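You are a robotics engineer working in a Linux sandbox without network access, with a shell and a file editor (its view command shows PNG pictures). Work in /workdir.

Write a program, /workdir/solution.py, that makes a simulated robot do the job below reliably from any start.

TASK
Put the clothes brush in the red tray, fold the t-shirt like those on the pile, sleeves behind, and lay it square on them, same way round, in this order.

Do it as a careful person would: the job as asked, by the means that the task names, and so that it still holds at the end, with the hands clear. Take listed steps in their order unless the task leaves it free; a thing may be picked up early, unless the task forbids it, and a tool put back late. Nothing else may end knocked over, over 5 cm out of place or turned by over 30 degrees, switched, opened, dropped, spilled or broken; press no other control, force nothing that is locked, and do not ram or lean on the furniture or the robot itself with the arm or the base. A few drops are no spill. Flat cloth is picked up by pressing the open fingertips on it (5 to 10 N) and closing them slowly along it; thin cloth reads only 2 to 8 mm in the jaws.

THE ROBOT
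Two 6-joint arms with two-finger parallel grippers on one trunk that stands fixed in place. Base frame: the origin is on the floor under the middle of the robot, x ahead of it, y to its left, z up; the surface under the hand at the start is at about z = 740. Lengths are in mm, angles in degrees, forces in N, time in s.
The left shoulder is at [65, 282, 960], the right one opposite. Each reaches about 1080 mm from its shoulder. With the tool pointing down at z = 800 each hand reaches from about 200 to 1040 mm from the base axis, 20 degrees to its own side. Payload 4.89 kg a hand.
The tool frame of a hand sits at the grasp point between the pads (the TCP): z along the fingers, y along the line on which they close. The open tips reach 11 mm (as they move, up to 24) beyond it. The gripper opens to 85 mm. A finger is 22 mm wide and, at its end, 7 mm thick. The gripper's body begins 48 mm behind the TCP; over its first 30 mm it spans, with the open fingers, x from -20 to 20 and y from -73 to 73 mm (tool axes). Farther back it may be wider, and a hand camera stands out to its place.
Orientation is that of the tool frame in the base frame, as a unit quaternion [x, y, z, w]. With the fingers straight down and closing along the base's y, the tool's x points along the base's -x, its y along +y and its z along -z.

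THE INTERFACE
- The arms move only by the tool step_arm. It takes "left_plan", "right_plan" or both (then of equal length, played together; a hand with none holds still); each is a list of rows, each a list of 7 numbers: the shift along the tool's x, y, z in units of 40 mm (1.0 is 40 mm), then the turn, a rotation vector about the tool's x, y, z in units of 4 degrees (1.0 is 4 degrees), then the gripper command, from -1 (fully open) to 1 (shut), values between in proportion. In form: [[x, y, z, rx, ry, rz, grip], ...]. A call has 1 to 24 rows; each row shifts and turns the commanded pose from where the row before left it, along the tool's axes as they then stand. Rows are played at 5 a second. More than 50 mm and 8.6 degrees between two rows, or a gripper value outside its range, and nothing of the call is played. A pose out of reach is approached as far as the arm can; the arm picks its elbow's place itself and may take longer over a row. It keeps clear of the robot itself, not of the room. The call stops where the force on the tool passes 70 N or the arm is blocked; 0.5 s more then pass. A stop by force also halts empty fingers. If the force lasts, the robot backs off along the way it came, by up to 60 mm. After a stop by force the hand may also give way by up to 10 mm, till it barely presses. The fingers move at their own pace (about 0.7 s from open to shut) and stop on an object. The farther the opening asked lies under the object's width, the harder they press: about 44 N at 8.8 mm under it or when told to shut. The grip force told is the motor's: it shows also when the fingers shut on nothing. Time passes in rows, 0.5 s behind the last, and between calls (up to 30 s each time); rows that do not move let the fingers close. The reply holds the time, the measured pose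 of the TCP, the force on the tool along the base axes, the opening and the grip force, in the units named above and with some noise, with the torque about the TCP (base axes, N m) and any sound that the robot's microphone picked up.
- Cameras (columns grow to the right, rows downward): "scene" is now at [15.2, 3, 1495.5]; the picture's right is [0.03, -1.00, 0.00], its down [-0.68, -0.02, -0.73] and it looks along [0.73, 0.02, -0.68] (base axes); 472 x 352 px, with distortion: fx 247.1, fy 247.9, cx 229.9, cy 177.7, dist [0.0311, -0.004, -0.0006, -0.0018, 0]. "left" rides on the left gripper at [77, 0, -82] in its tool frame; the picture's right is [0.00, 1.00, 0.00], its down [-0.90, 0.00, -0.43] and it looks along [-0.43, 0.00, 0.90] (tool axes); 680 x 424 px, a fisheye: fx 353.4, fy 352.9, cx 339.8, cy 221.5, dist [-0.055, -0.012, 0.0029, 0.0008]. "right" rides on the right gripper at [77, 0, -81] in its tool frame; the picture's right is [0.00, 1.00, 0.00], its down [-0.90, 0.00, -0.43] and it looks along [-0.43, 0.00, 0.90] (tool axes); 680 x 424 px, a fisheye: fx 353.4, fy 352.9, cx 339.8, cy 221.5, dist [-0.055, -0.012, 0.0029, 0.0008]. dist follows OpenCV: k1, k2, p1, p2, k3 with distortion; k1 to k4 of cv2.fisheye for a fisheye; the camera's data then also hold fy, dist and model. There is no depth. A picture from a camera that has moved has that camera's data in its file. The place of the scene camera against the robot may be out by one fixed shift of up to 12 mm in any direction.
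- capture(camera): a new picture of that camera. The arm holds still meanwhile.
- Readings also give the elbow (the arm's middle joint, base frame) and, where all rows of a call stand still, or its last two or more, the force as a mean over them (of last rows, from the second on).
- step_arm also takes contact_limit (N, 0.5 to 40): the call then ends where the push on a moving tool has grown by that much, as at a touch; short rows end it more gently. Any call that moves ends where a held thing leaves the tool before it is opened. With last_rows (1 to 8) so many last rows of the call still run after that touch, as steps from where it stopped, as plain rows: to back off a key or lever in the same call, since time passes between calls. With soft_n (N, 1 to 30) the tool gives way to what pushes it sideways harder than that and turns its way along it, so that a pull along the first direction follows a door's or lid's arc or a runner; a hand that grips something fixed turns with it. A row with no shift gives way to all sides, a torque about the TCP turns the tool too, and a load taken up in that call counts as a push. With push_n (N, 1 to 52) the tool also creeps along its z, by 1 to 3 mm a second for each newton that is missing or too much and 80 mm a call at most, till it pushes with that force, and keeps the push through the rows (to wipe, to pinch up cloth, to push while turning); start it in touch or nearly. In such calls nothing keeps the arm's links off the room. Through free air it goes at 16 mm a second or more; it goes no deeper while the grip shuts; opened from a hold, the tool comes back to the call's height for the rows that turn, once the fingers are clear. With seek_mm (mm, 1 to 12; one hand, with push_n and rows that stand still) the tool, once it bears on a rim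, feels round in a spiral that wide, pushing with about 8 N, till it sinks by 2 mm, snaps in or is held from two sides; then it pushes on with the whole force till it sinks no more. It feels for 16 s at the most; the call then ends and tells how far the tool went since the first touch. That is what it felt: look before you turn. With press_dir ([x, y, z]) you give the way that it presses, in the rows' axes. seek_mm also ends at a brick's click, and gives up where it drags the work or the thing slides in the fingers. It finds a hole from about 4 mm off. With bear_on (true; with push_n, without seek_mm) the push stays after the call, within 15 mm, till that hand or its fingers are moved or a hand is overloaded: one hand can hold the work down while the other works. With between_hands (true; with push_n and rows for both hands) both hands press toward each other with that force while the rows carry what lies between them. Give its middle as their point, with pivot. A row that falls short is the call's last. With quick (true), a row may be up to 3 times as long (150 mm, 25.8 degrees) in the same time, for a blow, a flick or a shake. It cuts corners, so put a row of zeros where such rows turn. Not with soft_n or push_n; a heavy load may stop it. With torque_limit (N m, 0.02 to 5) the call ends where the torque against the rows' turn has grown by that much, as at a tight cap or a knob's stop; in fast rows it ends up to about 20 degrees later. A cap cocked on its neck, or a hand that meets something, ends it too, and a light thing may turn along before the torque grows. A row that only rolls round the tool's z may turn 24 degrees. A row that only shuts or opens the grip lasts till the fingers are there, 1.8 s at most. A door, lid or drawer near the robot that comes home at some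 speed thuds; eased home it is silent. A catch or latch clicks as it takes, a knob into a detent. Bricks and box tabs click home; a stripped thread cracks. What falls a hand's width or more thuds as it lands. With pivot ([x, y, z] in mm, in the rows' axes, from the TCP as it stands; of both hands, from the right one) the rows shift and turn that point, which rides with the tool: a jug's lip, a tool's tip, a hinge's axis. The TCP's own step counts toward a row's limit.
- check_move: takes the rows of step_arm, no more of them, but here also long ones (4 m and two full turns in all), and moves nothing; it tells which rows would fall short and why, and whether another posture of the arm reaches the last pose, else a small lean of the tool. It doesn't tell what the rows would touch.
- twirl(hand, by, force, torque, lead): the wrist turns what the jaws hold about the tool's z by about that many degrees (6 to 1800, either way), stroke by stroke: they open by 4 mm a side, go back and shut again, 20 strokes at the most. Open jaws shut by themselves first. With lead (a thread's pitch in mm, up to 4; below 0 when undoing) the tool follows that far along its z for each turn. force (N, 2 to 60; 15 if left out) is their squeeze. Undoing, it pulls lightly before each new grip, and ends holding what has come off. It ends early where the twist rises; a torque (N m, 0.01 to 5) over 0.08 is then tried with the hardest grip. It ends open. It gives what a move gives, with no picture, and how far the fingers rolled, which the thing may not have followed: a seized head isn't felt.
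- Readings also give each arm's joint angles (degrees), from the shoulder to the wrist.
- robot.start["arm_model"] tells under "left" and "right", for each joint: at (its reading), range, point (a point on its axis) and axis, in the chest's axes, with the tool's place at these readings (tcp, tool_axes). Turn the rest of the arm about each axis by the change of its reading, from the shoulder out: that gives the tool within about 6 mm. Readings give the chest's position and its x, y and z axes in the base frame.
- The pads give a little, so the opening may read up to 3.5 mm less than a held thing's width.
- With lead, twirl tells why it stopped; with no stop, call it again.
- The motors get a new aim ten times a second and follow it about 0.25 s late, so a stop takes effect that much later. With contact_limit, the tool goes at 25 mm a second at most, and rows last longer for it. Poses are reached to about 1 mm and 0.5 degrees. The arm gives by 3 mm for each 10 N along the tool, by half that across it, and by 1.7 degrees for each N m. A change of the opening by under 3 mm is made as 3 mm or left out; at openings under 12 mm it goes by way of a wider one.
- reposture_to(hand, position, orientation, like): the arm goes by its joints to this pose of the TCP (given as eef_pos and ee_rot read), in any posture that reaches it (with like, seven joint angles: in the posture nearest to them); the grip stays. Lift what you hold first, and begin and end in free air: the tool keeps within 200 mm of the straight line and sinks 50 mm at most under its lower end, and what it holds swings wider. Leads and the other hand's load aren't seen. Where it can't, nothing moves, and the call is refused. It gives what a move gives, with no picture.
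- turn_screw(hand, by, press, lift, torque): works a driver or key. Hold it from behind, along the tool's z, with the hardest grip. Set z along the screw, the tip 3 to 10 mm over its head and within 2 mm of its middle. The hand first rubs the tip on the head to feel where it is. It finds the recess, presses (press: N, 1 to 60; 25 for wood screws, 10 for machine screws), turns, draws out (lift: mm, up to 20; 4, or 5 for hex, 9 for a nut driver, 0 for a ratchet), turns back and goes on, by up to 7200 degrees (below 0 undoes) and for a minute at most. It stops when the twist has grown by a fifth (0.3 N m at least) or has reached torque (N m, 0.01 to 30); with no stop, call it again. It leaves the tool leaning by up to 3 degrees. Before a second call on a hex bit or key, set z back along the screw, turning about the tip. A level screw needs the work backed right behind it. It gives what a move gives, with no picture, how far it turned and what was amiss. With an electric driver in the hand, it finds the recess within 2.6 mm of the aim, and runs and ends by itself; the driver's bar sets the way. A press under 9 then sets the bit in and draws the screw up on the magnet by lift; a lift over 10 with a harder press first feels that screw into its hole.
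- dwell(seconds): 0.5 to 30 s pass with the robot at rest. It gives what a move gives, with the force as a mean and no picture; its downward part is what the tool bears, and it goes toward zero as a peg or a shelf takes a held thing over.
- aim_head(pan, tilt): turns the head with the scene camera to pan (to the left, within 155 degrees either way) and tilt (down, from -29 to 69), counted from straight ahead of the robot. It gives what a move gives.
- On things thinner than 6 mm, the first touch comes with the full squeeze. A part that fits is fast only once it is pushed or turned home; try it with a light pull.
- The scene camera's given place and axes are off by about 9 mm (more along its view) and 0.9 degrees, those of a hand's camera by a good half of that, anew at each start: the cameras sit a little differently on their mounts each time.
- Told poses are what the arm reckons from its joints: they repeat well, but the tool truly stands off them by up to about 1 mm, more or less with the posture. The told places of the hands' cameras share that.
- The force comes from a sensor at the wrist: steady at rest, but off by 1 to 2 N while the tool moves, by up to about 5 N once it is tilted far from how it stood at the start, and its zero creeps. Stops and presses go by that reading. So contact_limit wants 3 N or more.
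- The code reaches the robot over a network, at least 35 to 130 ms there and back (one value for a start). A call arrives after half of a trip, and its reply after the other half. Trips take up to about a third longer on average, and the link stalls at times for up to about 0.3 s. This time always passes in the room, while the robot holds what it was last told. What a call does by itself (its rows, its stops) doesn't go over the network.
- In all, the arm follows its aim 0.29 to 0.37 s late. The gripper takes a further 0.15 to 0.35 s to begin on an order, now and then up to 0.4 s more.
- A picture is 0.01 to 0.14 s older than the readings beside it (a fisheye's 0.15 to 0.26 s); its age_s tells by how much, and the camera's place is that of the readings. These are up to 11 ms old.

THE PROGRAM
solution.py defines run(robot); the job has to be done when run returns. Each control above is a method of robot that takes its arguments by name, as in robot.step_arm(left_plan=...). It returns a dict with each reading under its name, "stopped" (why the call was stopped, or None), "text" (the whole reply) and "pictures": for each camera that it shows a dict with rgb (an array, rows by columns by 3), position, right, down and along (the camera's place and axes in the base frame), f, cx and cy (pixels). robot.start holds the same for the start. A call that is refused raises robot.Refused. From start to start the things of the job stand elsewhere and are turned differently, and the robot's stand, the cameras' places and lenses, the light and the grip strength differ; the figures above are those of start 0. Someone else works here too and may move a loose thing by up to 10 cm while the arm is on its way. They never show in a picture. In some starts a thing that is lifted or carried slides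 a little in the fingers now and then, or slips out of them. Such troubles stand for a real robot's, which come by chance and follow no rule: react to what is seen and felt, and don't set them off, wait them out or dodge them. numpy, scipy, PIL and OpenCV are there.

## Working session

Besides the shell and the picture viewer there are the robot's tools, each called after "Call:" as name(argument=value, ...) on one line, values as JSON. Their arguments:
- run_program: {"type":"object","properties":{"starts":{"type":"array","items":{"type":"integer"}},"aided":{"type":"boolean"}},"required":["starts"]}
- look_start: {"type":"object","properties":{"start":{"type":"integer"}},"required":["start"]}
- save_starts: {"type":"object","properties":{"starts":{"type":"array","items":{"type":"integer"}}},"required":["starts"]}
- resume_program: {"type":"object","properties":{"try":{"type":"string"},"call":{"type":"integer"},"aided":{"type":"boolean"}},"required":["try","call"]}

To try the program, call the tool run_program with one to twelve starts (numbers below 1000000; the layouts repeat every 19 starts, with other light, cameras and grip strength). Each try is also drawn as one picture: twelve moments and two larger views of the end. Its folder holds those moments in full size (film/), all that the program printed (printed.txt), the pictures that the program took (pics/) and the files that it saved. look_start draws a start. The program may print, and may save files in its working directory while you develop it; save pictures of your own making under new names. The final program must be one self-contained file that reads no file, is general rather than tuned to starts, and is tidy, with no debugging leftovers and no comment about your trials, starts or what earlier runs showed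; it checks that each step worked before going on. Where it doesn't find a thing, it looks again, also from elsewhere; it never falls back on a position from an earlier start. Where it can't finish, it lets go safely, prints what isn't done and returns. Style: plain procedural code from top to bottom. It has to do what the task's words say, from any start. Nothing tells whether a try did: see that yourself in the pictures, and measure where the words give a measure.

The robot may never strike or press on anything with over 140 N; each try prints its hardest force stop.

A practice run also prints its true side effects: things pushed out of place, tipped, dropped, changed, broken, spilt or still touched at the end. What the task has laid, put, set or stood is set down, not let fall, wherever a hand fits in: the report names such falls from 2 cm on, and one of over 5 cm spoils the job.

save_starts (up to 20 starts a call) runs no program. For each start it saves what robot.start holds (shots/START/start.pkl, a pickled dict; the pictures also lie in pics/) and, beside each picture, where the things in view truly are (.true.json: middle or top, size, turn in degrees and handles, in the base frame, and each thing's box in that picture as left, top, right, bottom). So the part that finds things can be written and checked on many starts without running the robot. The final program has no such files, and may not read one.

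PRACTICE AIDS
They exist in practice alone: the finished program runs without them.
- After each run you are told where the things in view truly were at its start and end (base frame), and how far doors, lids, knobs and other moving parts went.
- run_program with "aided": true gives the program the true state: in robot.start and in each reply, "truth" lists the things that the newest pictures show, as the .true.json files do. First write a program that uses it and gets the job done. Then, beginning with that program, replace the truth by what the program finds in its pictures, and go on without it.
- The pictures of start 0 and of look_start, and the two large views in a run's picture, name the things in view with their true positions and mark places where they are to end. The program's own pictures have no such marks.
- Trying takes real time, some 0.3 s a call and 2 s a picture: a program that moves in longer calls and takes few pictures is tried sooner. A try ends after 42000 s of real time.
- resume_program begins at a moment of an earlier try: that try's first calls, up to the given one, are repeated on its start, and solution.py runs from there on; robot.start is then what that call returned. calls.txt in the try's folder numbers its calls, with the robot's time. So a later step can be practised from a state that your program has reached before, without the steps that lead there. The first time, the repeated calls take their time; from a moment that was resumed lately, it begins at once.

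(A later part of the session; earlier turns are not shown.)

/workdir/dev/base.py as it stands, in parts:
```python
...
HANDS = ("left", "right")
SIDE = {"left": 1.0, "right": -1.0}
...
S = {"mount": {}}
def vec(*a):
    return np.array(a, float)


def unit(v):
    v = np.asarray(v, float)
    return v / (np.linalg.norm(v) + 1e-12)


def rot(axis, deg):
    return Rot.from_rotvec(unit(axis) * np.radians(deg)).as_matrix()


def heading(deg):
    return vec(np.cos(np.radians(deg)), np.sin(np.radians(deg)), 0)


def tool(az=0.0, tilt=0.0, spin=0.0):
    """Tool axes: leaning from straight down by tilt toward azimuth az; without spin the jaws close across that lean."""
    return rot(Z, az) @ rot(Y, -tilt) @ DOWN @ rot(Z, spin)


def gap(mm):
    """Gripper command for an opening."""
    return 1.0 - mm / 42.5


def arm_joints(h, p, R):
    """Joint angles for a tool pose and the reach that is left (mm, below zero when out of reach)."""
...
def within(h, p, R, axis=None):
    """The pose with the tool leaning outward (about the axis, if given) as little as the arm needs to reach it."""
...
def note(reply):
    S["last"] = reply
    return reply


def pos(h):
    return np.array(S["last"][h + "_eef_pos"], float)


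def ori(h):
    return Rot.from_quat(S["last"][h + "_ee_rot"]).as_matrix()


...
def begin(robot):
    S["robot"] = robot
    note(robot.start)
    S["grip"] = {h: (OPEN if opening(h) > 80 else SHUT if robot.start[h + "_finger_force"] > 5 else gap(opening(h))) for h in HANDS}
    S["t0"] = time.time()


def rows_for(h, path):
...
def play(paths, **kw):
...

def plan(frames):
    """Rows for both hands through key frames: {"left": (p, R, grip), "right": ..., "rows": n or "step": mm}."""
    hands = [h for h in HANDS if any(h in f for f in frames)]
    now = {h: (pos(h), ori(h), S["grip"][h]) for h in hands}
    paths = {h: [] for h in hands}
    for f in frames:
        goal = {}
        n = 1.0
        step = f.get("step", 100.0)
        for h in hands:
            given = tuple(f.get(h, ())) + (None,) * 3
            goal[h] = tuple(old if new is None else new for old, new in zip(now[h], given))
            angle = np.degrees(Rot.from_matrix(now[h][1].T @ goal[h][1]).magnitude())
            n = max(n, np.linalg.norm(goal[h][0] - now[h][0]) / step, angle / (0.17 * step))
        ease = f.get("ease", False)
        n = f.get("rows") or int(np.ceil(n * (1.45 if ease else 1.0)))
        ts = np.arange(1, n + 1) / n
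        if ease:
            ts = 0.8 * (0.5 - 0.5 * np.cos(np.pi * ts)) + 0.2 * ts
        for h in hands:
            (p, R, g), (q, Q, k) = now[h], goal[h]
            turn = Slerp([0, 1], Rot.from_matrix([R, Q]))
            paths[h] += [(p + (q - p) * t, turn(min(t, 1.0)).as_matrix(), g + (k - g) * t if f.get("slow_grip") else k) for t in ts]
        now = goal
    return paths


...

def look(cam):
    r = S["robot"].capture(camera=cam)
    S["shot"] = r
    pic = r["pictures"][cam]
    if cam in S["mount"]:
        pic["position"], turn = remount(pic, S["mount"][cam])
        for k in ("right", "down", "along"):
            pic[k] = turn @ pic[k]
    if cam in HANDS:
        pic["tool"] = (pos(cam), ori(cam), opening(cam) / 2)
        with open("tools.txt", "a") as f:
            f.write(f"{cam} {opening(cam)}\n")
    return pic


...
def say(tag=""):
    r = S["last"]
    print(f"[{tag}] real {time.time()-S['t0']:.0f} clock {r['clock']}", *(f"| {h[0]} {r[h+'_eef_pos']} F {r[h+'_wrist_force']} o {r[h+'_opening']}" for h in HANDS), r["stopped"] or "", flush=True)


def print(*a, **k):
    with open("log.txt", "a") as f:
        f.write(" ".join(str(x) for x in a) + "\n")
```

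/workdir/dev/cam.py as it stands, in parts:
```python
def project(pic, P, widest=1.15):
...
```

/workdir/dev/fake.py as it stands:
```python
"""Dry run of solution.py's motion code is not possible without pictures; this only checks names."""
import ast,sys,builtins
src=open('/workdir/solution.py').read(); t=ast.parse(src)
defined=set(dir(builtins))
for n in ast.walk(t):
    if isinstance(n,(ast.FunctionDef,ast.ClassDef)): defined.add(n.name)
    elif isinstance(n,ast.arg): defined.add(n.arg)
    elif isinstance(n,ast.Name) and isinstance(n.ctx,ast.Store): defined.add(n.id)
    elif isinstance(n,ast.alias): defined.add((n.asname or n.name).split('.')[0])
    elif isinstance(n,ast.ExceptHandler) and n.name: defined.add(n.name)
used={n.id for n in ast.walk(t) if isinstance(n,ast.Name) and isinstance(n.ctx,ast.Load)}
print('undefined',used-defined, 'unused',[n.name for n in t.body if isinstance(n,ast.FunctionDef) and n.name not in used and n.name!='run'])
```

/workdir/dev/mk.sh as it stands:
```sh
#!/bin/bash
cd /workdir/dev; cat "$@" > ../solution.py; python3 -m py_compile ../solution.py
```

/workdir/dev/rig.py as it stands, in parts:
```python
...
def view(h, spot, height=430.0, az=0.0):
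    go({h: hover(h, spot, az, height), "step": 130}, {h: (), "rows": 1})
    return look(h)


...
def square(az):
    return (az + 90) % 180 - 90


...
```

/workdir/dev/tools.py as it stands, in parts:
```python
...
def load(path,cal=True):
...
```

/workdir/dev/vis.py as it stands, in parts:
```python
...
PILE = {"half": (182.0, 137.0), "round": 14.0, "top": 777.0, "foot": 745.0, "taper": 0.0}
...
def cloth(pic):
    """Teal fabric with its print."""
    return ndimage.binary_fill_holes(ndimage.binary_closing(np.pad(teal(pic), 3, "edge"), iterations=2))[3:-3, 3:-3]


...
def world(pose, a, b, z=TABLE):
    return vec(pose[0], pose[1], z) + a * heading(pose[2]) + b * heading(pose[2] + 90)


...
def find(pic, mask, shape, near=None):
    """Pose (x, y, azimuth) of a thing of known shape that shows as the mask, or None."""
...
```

```bash
cd /workdir/dev; python3 - <<'E'
import re
s=open('base.py').read()
old=s[s.index("def plan(frames):"):s.index("def look(cam):")]
new='''def reachable(h, p, R):
    """This pose, or one close to it that the arm reaches."""
    if arm_joints(h, p, R)[1] < 4:
        p, R = within(h, p, R)
        p = p + max(4 - arm_joints(h, p, R)[1], 0) * unit(vec(60, 420 * SIDE[h], 960) - p)
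    return p, R


def between(a, b, t):
    return a[0] + (b[0] - a[0]) * t, Slerp([0, 1], Rot.from_matrix([a[1], b[1]]))(min(t, 1.0)).as_matrix()


def rows_needed(a, b, step):
    angle = np.degrees(Rot.from_matrix(a[1].T @ b[1]).magnitude())
    return max(np.linalg.norm(b[0] - a[0]) / step, angle / (0.17 * step), 0.5)


def plan(frames):
    """Rows for the hands through key frames: {"left": (p, R, grip), "right": ..., "rows": n or "step": mm a row}."""
    hands = [h for h in HANDS if any(h in f for f in frames)]
    now = {h: (pos(h), ori(h), S["grip"][h]) for h in hands}
    paths = {h: [now[h]] for h in hands}
    for f in frames:
        goal = {h: tuple(old if new is None else new for old, new in zip(now[h], tuple(f.get(h, ())) + (None,) * 3)) for h in hands}
        n = f.get("rows") or int(np.ceil(max(rows_needed(now[h], goal[h], f.get("step", 100.0)) for h in hands)))
        for t in np.arange(1, n + 1) / n:
            row = {h: reachable(h, *between(now[h], goal[h], t)) if h in f else paths[h][-1][:2] for h in hands}
            parts = int(np.ceil(max(rows_needed(paths[h][-1], row[h], 145.0) for h in hands)))
            for h in hands:
                paths[h] += [(*between(paths[h][-1], row[h], (i + 1) / parts), goal[h][2]) for i in range(parts)]
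        now = goal
    return {h: path[1:] for h, path in paths.items()}


def go(*frames, **kw):
    return play(plan(frames), **kw)


'''
s=s.replace(old,new)
open('base.py','w').write(s)
E
cat > e9.py <<'E'


def piles(tag):
    pic = view("right", vec(850, -350))
    q = find(pic, cloth(pic), PILE)
    ts = [t for t in S["shot"]["truth"] if t["name"] == "folded teal t-shirt"]
    print(tag, None if q is None else q.round(1), np.round(S["fit"], 1), [(t["centre"], square(t["yaw"] + 90)) for t in ts])
    return q


def run(robot):
    import os
    np.set_printoptions(suppress=True, linewidth=200)
    n = int(os.getcwd().split("start")[-1])
    begin(robot)
    q = piles("start")
    force, width, turn = {0: (10, 85, 15), 2: (20, 85, 15), 3: (10, 0, 15), 5: (10, 85, -17), 7: (30, 85, -10), 9: (6, 85, 10)}[n]
    p = world(q, 95, 0, 0)
    R = within("right", p + 800 * Z, tool(q[2]), heading(q[2] + 90))[1]
    go({"right": (p + 880 * Z, R, gap(width))}, {"right": (p + 803 * Z,), "step": 40})
    note(robot.step_arm(right_plan=[[0, 0, 0, 0, 0, 0, gap(width)]] * 4, push_n=force))
    say("pressed")
    go({"right": (pos("right") + vec(725 - q[0], 0, 0), rot(Z, turn) @ R), "step": 15}, push_n=force)
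    say("dragged")
    go({"right": (pos("right") + 80 * Z,)})
    print("wanted", 725, q[1], q[2] + turn)
    piles("after")
    try:
        go({"left": (vec(800, 480, 1000), tool(0), gap(50))}, {"right": (vec(600, -100, 1000), tool(0), gap(50))})
        for y in (150, 220, 290, 360):
            far, near = within("left", vec(910, y, 830), tool(0), Y), within("right", vec(665, y, 830), tool(0), Y)
            paths = plan([{"left": far, "right": near}])
            print("check", y, robot.check_move(**{h + "_plan": rows_for(h, paths[h]) for h in HANDS})["text"][:500])
            go({"left": far, "right": near})
            say(f"row {y}")
            look("scene")
    except (Trouble, robot.Refused) as e:
        say("TROUBLE " + str(e))
        print(S["last"]["text"][:600])
E
./mk.sh base.py cam.py vis.py rig.py e9.py; python3 fake.py
```

```text
undefined set() unused ['calibrate', 'shirt_points', 'hanging_points', 'lowest_of', 'print_share', 'search', 'brush_to_tray', 'move_tray']
```

Call:
run_program(starts=[0,2,3,5,7,9], aided=true)

```text
start 0: the program ran to its end; ended at 22 s after 21 calls; force stops 0; side effects: tee pile was pushed out of place; picture: runs/011_start0/film.png
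truly, at the start (base frame, mm): clothes brush middle [912.0, -353.0, 795.0], turned -80.0 degrees; tee caddy top [804.0, 438.0, 744.0], turned -97.0 degrees; teal t-shirt middle [847.0, -29.0, 784.0], its own corners (two of the hem, then the upper outer ends) [[855.0, -122.0, 743.0], [829.0, -18.0, 742.0], [972.0, -109.0, 752.0], [788.0, -97.0, 741.0]], the middle of its top edge [879.0, 81.0, 744.0], 12% lying open; red tray middle [804.0, 438.0, 757.0], turned -97.0 degrees; folded teal t-shirt middle [922.0, -371.0, 769.0], turned -94.0 degrees; folded teal t-shirt middle [916.0, -365.0, 750.0], turned -96.0 degrees
truly, at the end (base frame, mm): clothes brush middle [750.0, -365.0, 795.0], turned -73.0 degrees; tee caddy top [804.0, 438.0, 744.0], turned -97.0 degrees; teal t-shirt middle [847.0, -29.0, 784.0], its own corners (two of the hem, then the upper outer ends) [[855.0, -122.0, 743.0], [829.0, -18.0, 742.0], [972.0, -109.0, 752.0], [788.0, -97.0, 741.0]], the middle of its top edge [879.0, 81.0, 744.0], 12% lying open; red tray middle [804.0, 438.0, 757.0], turned -97.0 degrees

start 2: the program crashed; ended at 10 s after 6 calls; force stops 0; side effects: tee pile was pushed out of place; picture: runs/011_start2/film.png
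truly, at the start (base frame, mm): clothes brush middle [912.0, -307.0, 795.0], turned -80.0 degrees; tee caddy top [822.0, 452.0, 744.0], turned -73.0 degrees; teal t-shirt middle [893.0, -12.0, 784.0], its own corners (two of the hem, then the upper outer ends) [[885.0, 82.0, 743.0], [911.0, -23.0, 742.0], [767.0, 68.0, 752.0], [952.0, 57.0, 741.0]], the middle of its top edge [861.0, -121.0, 744.0], 12% lying open; folded teal t-shirt middle [922.0, -326.0, 769.0], turned -94.0 degrees; folded teal t-shirt middle [916.0, -320.0, 750.0], turned -97.0 degrees; red tray middle [822.0, 452.0, 757.0], turned -73.0 degrees
truly, at the end (base frame, mm): clothes brush middle [729.0, -327.0, 794.0], turned -71.0 degrees; tee caddy top [822.0, 452.0, 744.0], turned -73.0 degrees; teal t-shirt middle [893.0, -12.0, 784.0], its own corners (two of the hem, then the upper outer ends) [[885.0, 82.0, 743.0], [911.0, -23.0, 742.0], [767.0, 68.0, 752.0], [952.0, 57.0, 741.0]], the middle of its top edge [861.0, -121.0, 744.0], 12% lying open; folded teal t-shirt middle [741.0, -343.0, 769.0], turned -85.0 degrees; folded teal t-shirt middle [735.0, -338.0, 750.0], turned -88.0 degrees; dust collector leaflet middle [919.0, -260.0, 513.0], turned -90.0 degrees; red tray middle [822.0, 452.0, 757.0], turned -73.0 degrees
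Traceback (most recent call last):
  File "solution.py", line 558, in run
    go({"right": (pos("right") + 80 * Z,)})
    ~~^^^^^^^^^^^^^^^^^^^^^^^^^^^^^^^^^^^^^
  File "solution.py", line 164, in go
    return play(plan(frames), **kw)
  File "solution.py", line 125, in play
    raise Trouble(r["stopped"] or "a hand fell short")
<run_path>.Trouble: stopped in row 1 (right hand): the held thing left the tool; the commanded pose is now the measured one

start 3: the program ran to its end; ended at 22 s after 21 calls; force stops 0; side effects: tee pile was pushed out of place; picture: runs/011_start3/film.png
truly, at the start (base frame, mm): clothes brush middle [892.0, -370.0, 795.0], turned -89.0 degrees; tee caddy top [839.0, 438.0, 744.0], turned -101.0 degrees; teal t-shirt middle [893.0, -12.0, 784.0], its own corners (two of the hem, then the upper outer ends) [[885.0, 82.0, 743.0], [911.0, -23.0, 742.0], [767.0, 68.0, 752.0], [952.0, 57.0, 741.0]], the middle of its top edge [861.0, -121.0, 744.0], 12% lying open; folded teal t-shirt middle [899.0, -389.0, 769.0], turned -102.0 degrees; folded teal t-shirt middle [894.0, -382.0, 750.0], turned -105.0 degrees
truly, at the end (base frame, mm): clothes brush middle [746.0, -365.0, 795.0], turned -93.0 degrees; tee caddy top [839.0, 438.0, 744.0], turned -101.0 degrees; teal t-shirt middle [893.0, -12.0, 784.0], its own corners (two of the hem, then the upper outer ends) [[885.0, 82.0, 743.0], [911.0, -23.0, 742.0], [767.0, 68.0, 752.0], [952.0, 57.0, 741.0]], the middle of its top edge [861.0, -121.0, 744.0], 12% lying open; red tray middle [839.0, 438.0, 757.0], turned -101.0 degrees

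start 5: the program ran to its end; ended at 24 s after 21 calls; force stops 0; side effects: tee pile was pushed out of place; picture: runs/011_start5/film.png
truly, at the start (base frame, mm): clothes brush middle [922.0, -325.0, 795.0], turned -57.0 degrees; tee caddy top [836.0, 445.0, 744.0], turned -97.0 degrees; teal t-shirt middle [847.0, -29.0, 784.0], its own corners (two of the hem, then the upper outer ends) [[855.0, -122.0, 743.0], [829.0, -18.0, 742.0], [972.0, -109.0, 752.0], [788.0, -97.0, 741.0]], the middle of its top edge [879.0, 81.0, 744.0], 12% lying open
truly, at the end (base frame, mm): clothes brush middle [741.0, -301.0, 795.0], turned -72.0 degrees; tee caddy top [836.0, 445.0, 744.0], turned -97.0 degrees; teal t-shirt middle [847.0, -29.0, 784.0], its own corners (two of the hem, then the upper outer ends) [[855.0, -122.0, 743.0], [829.0, -18.0, 742.0], [972.0, -109.0, 752.0], [788.0, -97.0, 741.0]], the middle of its top edge [879.0, 81.0, 744.0], 12% lying open; red tray middle [836.0, 445.0, 757.0], turned -97.0 degrees

start 7: the program ran to its end; ended at 22 s after 21 calls; force stops 0; side effects: tee pile was pushed out of place; picture: runs/011_start7/film.png
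truly, at the start (base frame, mm): clothes brush middle [889.0, -403.0, 795.0], turned -70.0 degrees; tee caddy top [831.0, 446.0, 744.0], turned -75.0 degrees; teal t-shirt middle [847.0, -29.0, 784.0], its own corners (two of the hem, then the upper outer ends) [[855.0, -122.0, 743.0], [829.0, -18.0, 742.0], [972.0, -109.0, 752.0], [788.0, -97.0, 741.0]], the middle of its top edge [879.0, 81.0, 744.0], 12% lying open; folded teal t-shirt middle [902.0, -419.0, 769.0], turned -83.0 degrees; folded teal t-shirt middle [895.0, -414.0, 750.0], turned -86.0 degrees; red tray middle [831.0, 446.0, 757.0], turned -75.0 degrees
truly, at the end (base frame, mm): clothes brush middle [723.0, -385.0, 795.0], turned -79.0 degrees; tee caddy top [831.0, 446.0, 744.0], turned -75.0 degrees; teal t-shirt middle [847.0, -29.0, 784.0], its own corners (two of the hem, then the upper outer ends) [[855.0, -122.0, 743.0], [829.0, -18.0, 742.0], [972.0, -109.0, 752.0], [788.0, -97.0, 741.0]], the middle of its top edge [879.0, 81.0, 744.0], 12% lying open; red tray middle [831.0, 446.0, 757.0], turned -75.0 degrees

start 9: the program ran to its end; ended at 19 s after 21 calls; force stops 0; side effects: tee pile was pushed out of place; picture: runs/011_start9/film.png
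truly, at the start (base frame, mm): clothes brush middle [847.0, -338.0, 795.0], turned -83.0 degrees; tee caddy top [781.0, 449.0, 744.0], turned -94.0 degrees; teal t-shirt middle [893.0, -12.0, 784.0], its own corners (two of the hem, then the upper outer ends) [[885.0, 82.0, 743.0], [911.0, -23.0, 742.0], [767.0, 68.0, 752.0], [952.0, 57.0, 741.0]], the middle of its top edge [861.0, -121.0, 744.0], 12% lying open; folded teal t-shirt middle [856.0, -357.0, 769.0], turned -97.0 degrees
truly, at the end (base frame, mm): clothes brush middle [747.0, -344.0, 795.0], turned -82.0 degrees; tee caddy top [781.0, 449.0, 744.0], turned -94.0 degrees; teal t-shirt middle [893.0, -12.0, 784.0], its own corners (two of the hem, then the upper outer ends) [[885.0, 82.0, 743.0], [911.0, -23.0, 742.0], [767.0, 68.0, 752.0], [952.0, 57.0, 741.0]], the middle of its top edge [861.0, -121.0, 744.0], 12% lying open; red tray middle [781.0, 449.0, 757.0], turned -94.0 degrees
```

```bash
cd /workdir/runs; for s in 0 2 3 5 7 9; do echo == $s; grep -v "^   rows.* $" 011_start$s/log.txt | cut -c1-330; done
```

```text
== 0
start [ 915.8 -381.1   -3.9] [ 1.4  1.5 -2.4] [([922.0, -371.0, 769.0], -4.0), ([916.0, -365.0, 750.0], -6.0)]
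[pressed] real 5 clock 5.1 | l [671.3, 309.6, 1001.8] F [0.2, 0.7, -0.3] o 85.2 | r [1014.7, -387.0, 790.4] F [-0.9, -0.3, 1.2] o 85.2 
[dragged] real 11 clock 8.4 | l [671.0, 310.1, 1001.8] F [0.1, 0.3, -0.5] o 85.2 | r [831.9, -387.9, 782.5] F [10.6, -0.9, 18.5] o 86.0 
wanted 725 -381.1118878068869 11.08350414704254
after [ 721.1 -395.4    3.6] [ 1.1  1.1 -2. ] [([765.0, -381.0, 769.0], 3.0), ([760.0, -376.0, 750.0], 1.0)]
check 150 every row is in reach
[row 150] real 20 clock 16.9 | l [909.6, 149.6, 829.8] F [0.4, -0.9, 0.1] o 50.5 | r [665.4, 150.9, 831.6] F [-0.3, -0.6, 0.1] o 50.0 
check 220 every row is in reach
[row 220] real 22 clock 19.1 | l [910.7, 219.8, 830.6] F [0.8, -0.2, -0.2] o 50.5 | r [665.1, 219.4, 829.4] F [-0.1, -0.7, 0.3] o 50.5 
check 290 every row is in reach
[row 290] real 24 clock 20.4 | l [909.4, 291.0, 830.0] F [0.6, -0.4, 0.0] o 50.5 | r [664.6, 289.9, 830.2] F [-0.5, -0.7, 0.1] o 50.5 
check 360 every row is in reach
[row 360] real 26 clock 21.8 | l [909.7, 359.9, 830.0] F [0.5, -0.1, -0.1] o 50.5 | r [665.2, 359.9, 829.8] F [-0.5, -1.0, 1.3] o 50.5 
== 2
start [ 923.1 -327.3   -4.8] [1.4 1.5 0.2] [([922.0, -326.0, 769.0], -4.0), ([916.0, -320.0, 750.0], -7.0)]
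[pressed] real 6 clock 5.4 | l [638.8, 219.1, 1016.2] F [-0.5, -0.1, 0.1] o 85.1 | r [1022.8, -334.8, 785.5] F [-5.0, 0.3, 8.0] o 85.7 
[dragged] real 12 clock 8.9 | l [638.6, 219.6, 1016.4] F [-0.7, 0.1, 0.3] o 85.1 | r [839.5, -336.2, 782.2] F [18.4, 1.6, 34.3] o 86.8 
   rows 1 quick True took 1.2 miss 22 stopped in row 1 (right hand): the held thing left the tool; the commanded pose is now the measured one
== 3
start [ 896.9 -396.1  -13.2] [1.5 1.6 2.8] [([899.0, -389.0, 769.0], -12.0), ([894.0, -382.0, 750.0], -15.0)]
[pressed] real 7 clock 5.3 | l [543.0, 141.7, 992.3] F [-0.2, 0.4, 0.2] o 85.1 | r [991.3, -417.5, 798.2] F [-2.2, -0.2, 5.4] o 0.0 
[dragged] real 13 clock 8.4 | l [542.9, 141.7, 992.4] F [-0.6, 0.3, 0.0] o 85.1 | r [824.4, -417.8, 795.7] F [8.4, -0.4, 14.3] o 0.0 
wanted 725 -396.09643631594395 1.7896214480322392
after [ 705.6 -379.3  -17.8] [0.9 1.2 3.3] [([750.0, -385.0, 769.0], -17.0), ([747.0, -378.0, 750.0], -20.0)]
check 150 every row is in reach
[row 150] real 22 clock 17.2 | l [909.4, 149.5, 829.8] F [-0.5, 0.6, 0.3] o 50.4 | r [664.0, 151.2, 830.0] F [0.0, -0.4, 0.8] o 49.9 
check 220 every row is in reach
[row 220] real 24 clock 18.3 | l [910.2, 221.0, 830.2] F [-0.5, 0.2, 0.3] o 50.4 | r [664.7, 221.0, 829.5] F [-0.6, 0.3, 0.7] o 49.9 
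check 290 every row is in reach
[row 290] real 26 clock 20.6 | l [910.1, 289.4, 829.9] F [-0.4, 0.3, 0.6] o 50.4 | r [665.8, 288.4, 829.9] F [-0.2, -0.7, 0.5] o 49.9 
check 360 every row is in reach
[row 360] real 28 clock 21.9 | l [909.8, 360.1, 830.1] F [-0.8, 0.7, 0.8] o 50.4 | r [665.3, 360.2, 829.5] F [-1.2, -0.8, -0.3] o 49.9 
== 5
start [ 932.6 -337.9   17.3] [1.4 1.3 0.5] [([938.0, -338.0, 769.0], 19.0), ([930.0, -334.0, 750.0], 16.0)]
[pressed] real 6 clock 5.7 | l [541.5, 144.1, 1052.1] F [-0.1, -0.1, -0.2] o 85.1 | r [1027.6, -307.3, 788.3] F [-0.5, -0.7, 2.2] o 85.1 
[dragged] real 12 clock 9.3 | l [541.3, 144.3, 1052.1] F [0.1, -0.2, 0.0] o 85.1 | r [833.3, -305.4, 783.2] F [16.6, -0.1, 27.4] o 86.0 
wanted 725 -337.87143562733513 0.29737246344918233
after [ 799.6 -312.2    4.5] [ 1.1  2.  -1. ] [([753.0, -318.0, 769.0], 5.0), ([747.0, -313.0, 750.0], 2.0)]
check 150 every row is in reach
[row 150] real 21 clock 18.7 | l [911.9, 150.9, 831.4] F [-0.2, -0.2, 0.5] o 50.4 | r [664.4, 151.4, 831.2] F [0.1, -0.3, -0.4] o 50.4 
check 220 every row is in reach
[row 220] real 24 clock 21.0 | l [910.1, 219.2, 828.6] F [-0.2, -0.6, 0.1] o 50.4 | r [664.9, 220.0, 830.0] F [0.4, -0.4, 0.0] o 50.4 
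check 290 every row is in reach
[row 290] real 25 clock 22.5 | l [908.8, 290.5, 830.2] F [-0.1, -0.9, 0.3] o 50.4 | r [664.9, 290.6, 829.8] F [0.4, -0.3, -0.4] o 49.9 
check 360 every row is in reach
[row 360] real 27 clock 24.0 | l [910.2, 359.6, 830.7] F [-0.1, 0.3, 0.1] o 50.4 | r [665.2, 359.5, 830.1] F [0.4, 0.7, -1.1] o 50.4 
== 7
start [ 902.8 -416.2    5.5] [1.5 1.  1.7] [([902.0, -419.0, 769.0], 7.0), ([895.0, -414.0, 750.0], 4.0)]
[pressed] real 6 clock 5.1 | l [618.0, 264.6, 1070.6] F [-0.1, 0.1, 0.3] o 85.0 | r [999.8, -405.8, 785.5] F [-4.7, 0.2, 11.3] o 85.4 
[dragged] real 11 clock 8.3 | l [617.8, 264.9, 1070.9] F [-0.2, 0.2, 0.2] o 85.0 | r [835.0, -406.5, 782.7] F [21.4, -0.1, 38.3] o 86.2 
wanted 725 -416.1866498996548 -4.530763170088462
after [ 801.  -404.9   -3.3] [1.1 1.1 0.8] [([732.0, -403.0, 769.0], -3.0), ([727.0, -398.0, 750.0], -5.0)]
check 150 every row is in reach
[row 150] real 19 clock 16.8 | l [910.5, 151.0, 831.6] F [-0.2, 0.2, -0.2] o 50.3 | r [664.3, 151.6, 831.1] F [0.1, 0.1, 0.5] o 49.9 
check 220 every row is in reach
[row 220] real 21 clock 18.0 | l [909.8, 220.3, 830.2] F [-0.3, -0.1, -0.3] o 50.3 | r [665.3, 219.6, 829.8] F [0.2, -1.3, 0.3] o 49.9 
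check 290 every row is in reach
[row 290] real 23 clock 20.2 | l [909.9, 289.0, 829.5] F [-0.1, 0.5, 0.1] o 50.3 | r [665.2, 290.2, 829.8] F [0.4, -0.4, 0.1] o 49.9 
check 360 every row is in reach
[row 360] real 25 clock 21.5 | l [910.4, 361.2, 830.5] F [0.0, 0.5, 0.0] o 50.3 | r [664.6, 360.2, 830.3] F [0.8, 0.6, 1.1] o 50.3 
== 9
start [ 855.5 -362.7   -7.4] [ 1.4  1.5 -1.5] [([856.0, -357.0, 769.0], -7.0), ([850.0, -350.0, 750.0], -9.0)]
[pressed] real 5 clock 5.2 | l [539.1, 153.3, 1080.4] F [0.6, 0.2, -0.1] o 85.2 | r [950.1, -374.3, 793.3] F [-0.1, -0.2, -0.1] o 85.2 
[dragged] real 9 clock 7.7 | l [539.0, 153.3, 1080.4] F [0.3, 0.2, -0.1] o 85.2 | r [820.4, -374.1, 785.1] F [2.3, -0.3, 4.1] o 85.2 
wanted 725 -362.7205763623117 2.603716841892127
after [ 804.3 -364.6   -7.9] [ 1.3  1.4 -1.3] [([797.0, -357.0, 769.0], -8.0), ([793.0, -351.0, 750.0], -10.0)]
check 150 every row is in reach
[row 150] real 17 clock 15.4 | l [910.1, 148.7, 830.8] F [0.2, -0.4, -0.3] o 50.4 | r [664.0, 150.6, 829.7] F [0.5, -0.4, 0.0] o 50.4 
check 220 every row is in reach
[row 220] real 19 clock 16.6 | l [910.5, 221.1, 829.0] F [0.4, -0.8, 0.1] o 50.4 | r [665.3, 220.2, 830.8] F [0.5, -0.2, -0.4] o 50.4 
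check 290 every row is in reach
[row 290] real 20 clock 17.8 | l [910.0, 291.8, 830.5] F [0.1, -0.3, 0.5] o 50.4 | r [664.8, 289.7, 830.3] F [-0.6, 0.2, -0.7] o 50.4 
check 360 every row is in reach
[row 360] real 22 clock 19.1 | l [910.4, 358.6, 829.7] F [0.3, -0.2, -0.5] o 50.4 | r [665.8, 360.7, 830.0] F [-0.5, 0.8, 0.7] o 50.4 
```

```bash
cd /workdir/dev; python3 - <<'E'
from tools import *
import glob
# table edge and level in each saved start, from the hand cameras
for s in range(19):
    out=[]
    for h in ('left','right'):
        p=load(f'/workdir/shots/{s}/pics/000_{h}.png',False)
        y0=p['position'][1]
        xs=np.arange(560,680,1.0)
        e=[]
        for y in (y0-120,y0+120):
            P=np.stack([xs,np.full_like(xs,y),np.full_like(xs,740)],-1)
            uv=project(p,P); ok=(uv[:,1]>2)&(uv[:,1]<420)
            g=p['rgb'].astype(float); v=np.array([g[int(b),int(a)][0]-g[int(b),int(a)][2]*0.6 if k else np.nan for (a,b),k in zip(uv,ok)])
            d=v[4:]-v[:-4]
            e.append((round(y),None if np.all(np.isnan(d)) or np.nanmax(d)<15 else int(xs[2+np.nanargmax(d)])))
        out+=e
    print(s,out)
E
```

```text
0 [(189, 608), (429, 607), (-432, 609), (-192, 608)]
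1 [(44, 600), (284, 600), (-351, 605), (-111, 603)]
2 [(99, 612), (339, 611), (-365, 598), (-125, 612)]
3 [(21, 590), (261, 598), (-443, 607), (-203, 607)]
4 [(166, 606), (406, 602), (-753, None), (-513, 592)]
5 [(24, 592), (264, 593), (-405, 577), (-165, 601)]
6 [(148, 604), (388, 605), (-453, 580), (-213, 598)]
7 [(145, 602), (385, 602), (-387, 611), (-147, 611)]
8 [(48, 593), (288, 596), (-748, None), (-508, 589)]
9 [(34, 590), (274, 589), (-362, 605), (-122, 604)]
10 [(101, 609), (341, 609), (-402, 597), (-162, 582)]
11 [(109, 610), (349, 609), (-462, 607), (-222, 607)]
12 [(21, 599), (261, 600), (-754, None), (-514, None)]
13 [(154, 600), (394, 599), (-477, 609), (-237, 610)]
14 [(14, 598), (254, 598), (-489, 609), (-249, 610)]
15 [(122, 609), (362, 609), (-749, None), (-509, 591)]
16 [(66, 616), (306, 616), (-447, 594), (-207, 602)]
17 [(158, 611), (398, 613), (-469, 591), (-229, 600)]
18 [(121, 605), (361, 604), (-756, None), (-516, 584)]
```

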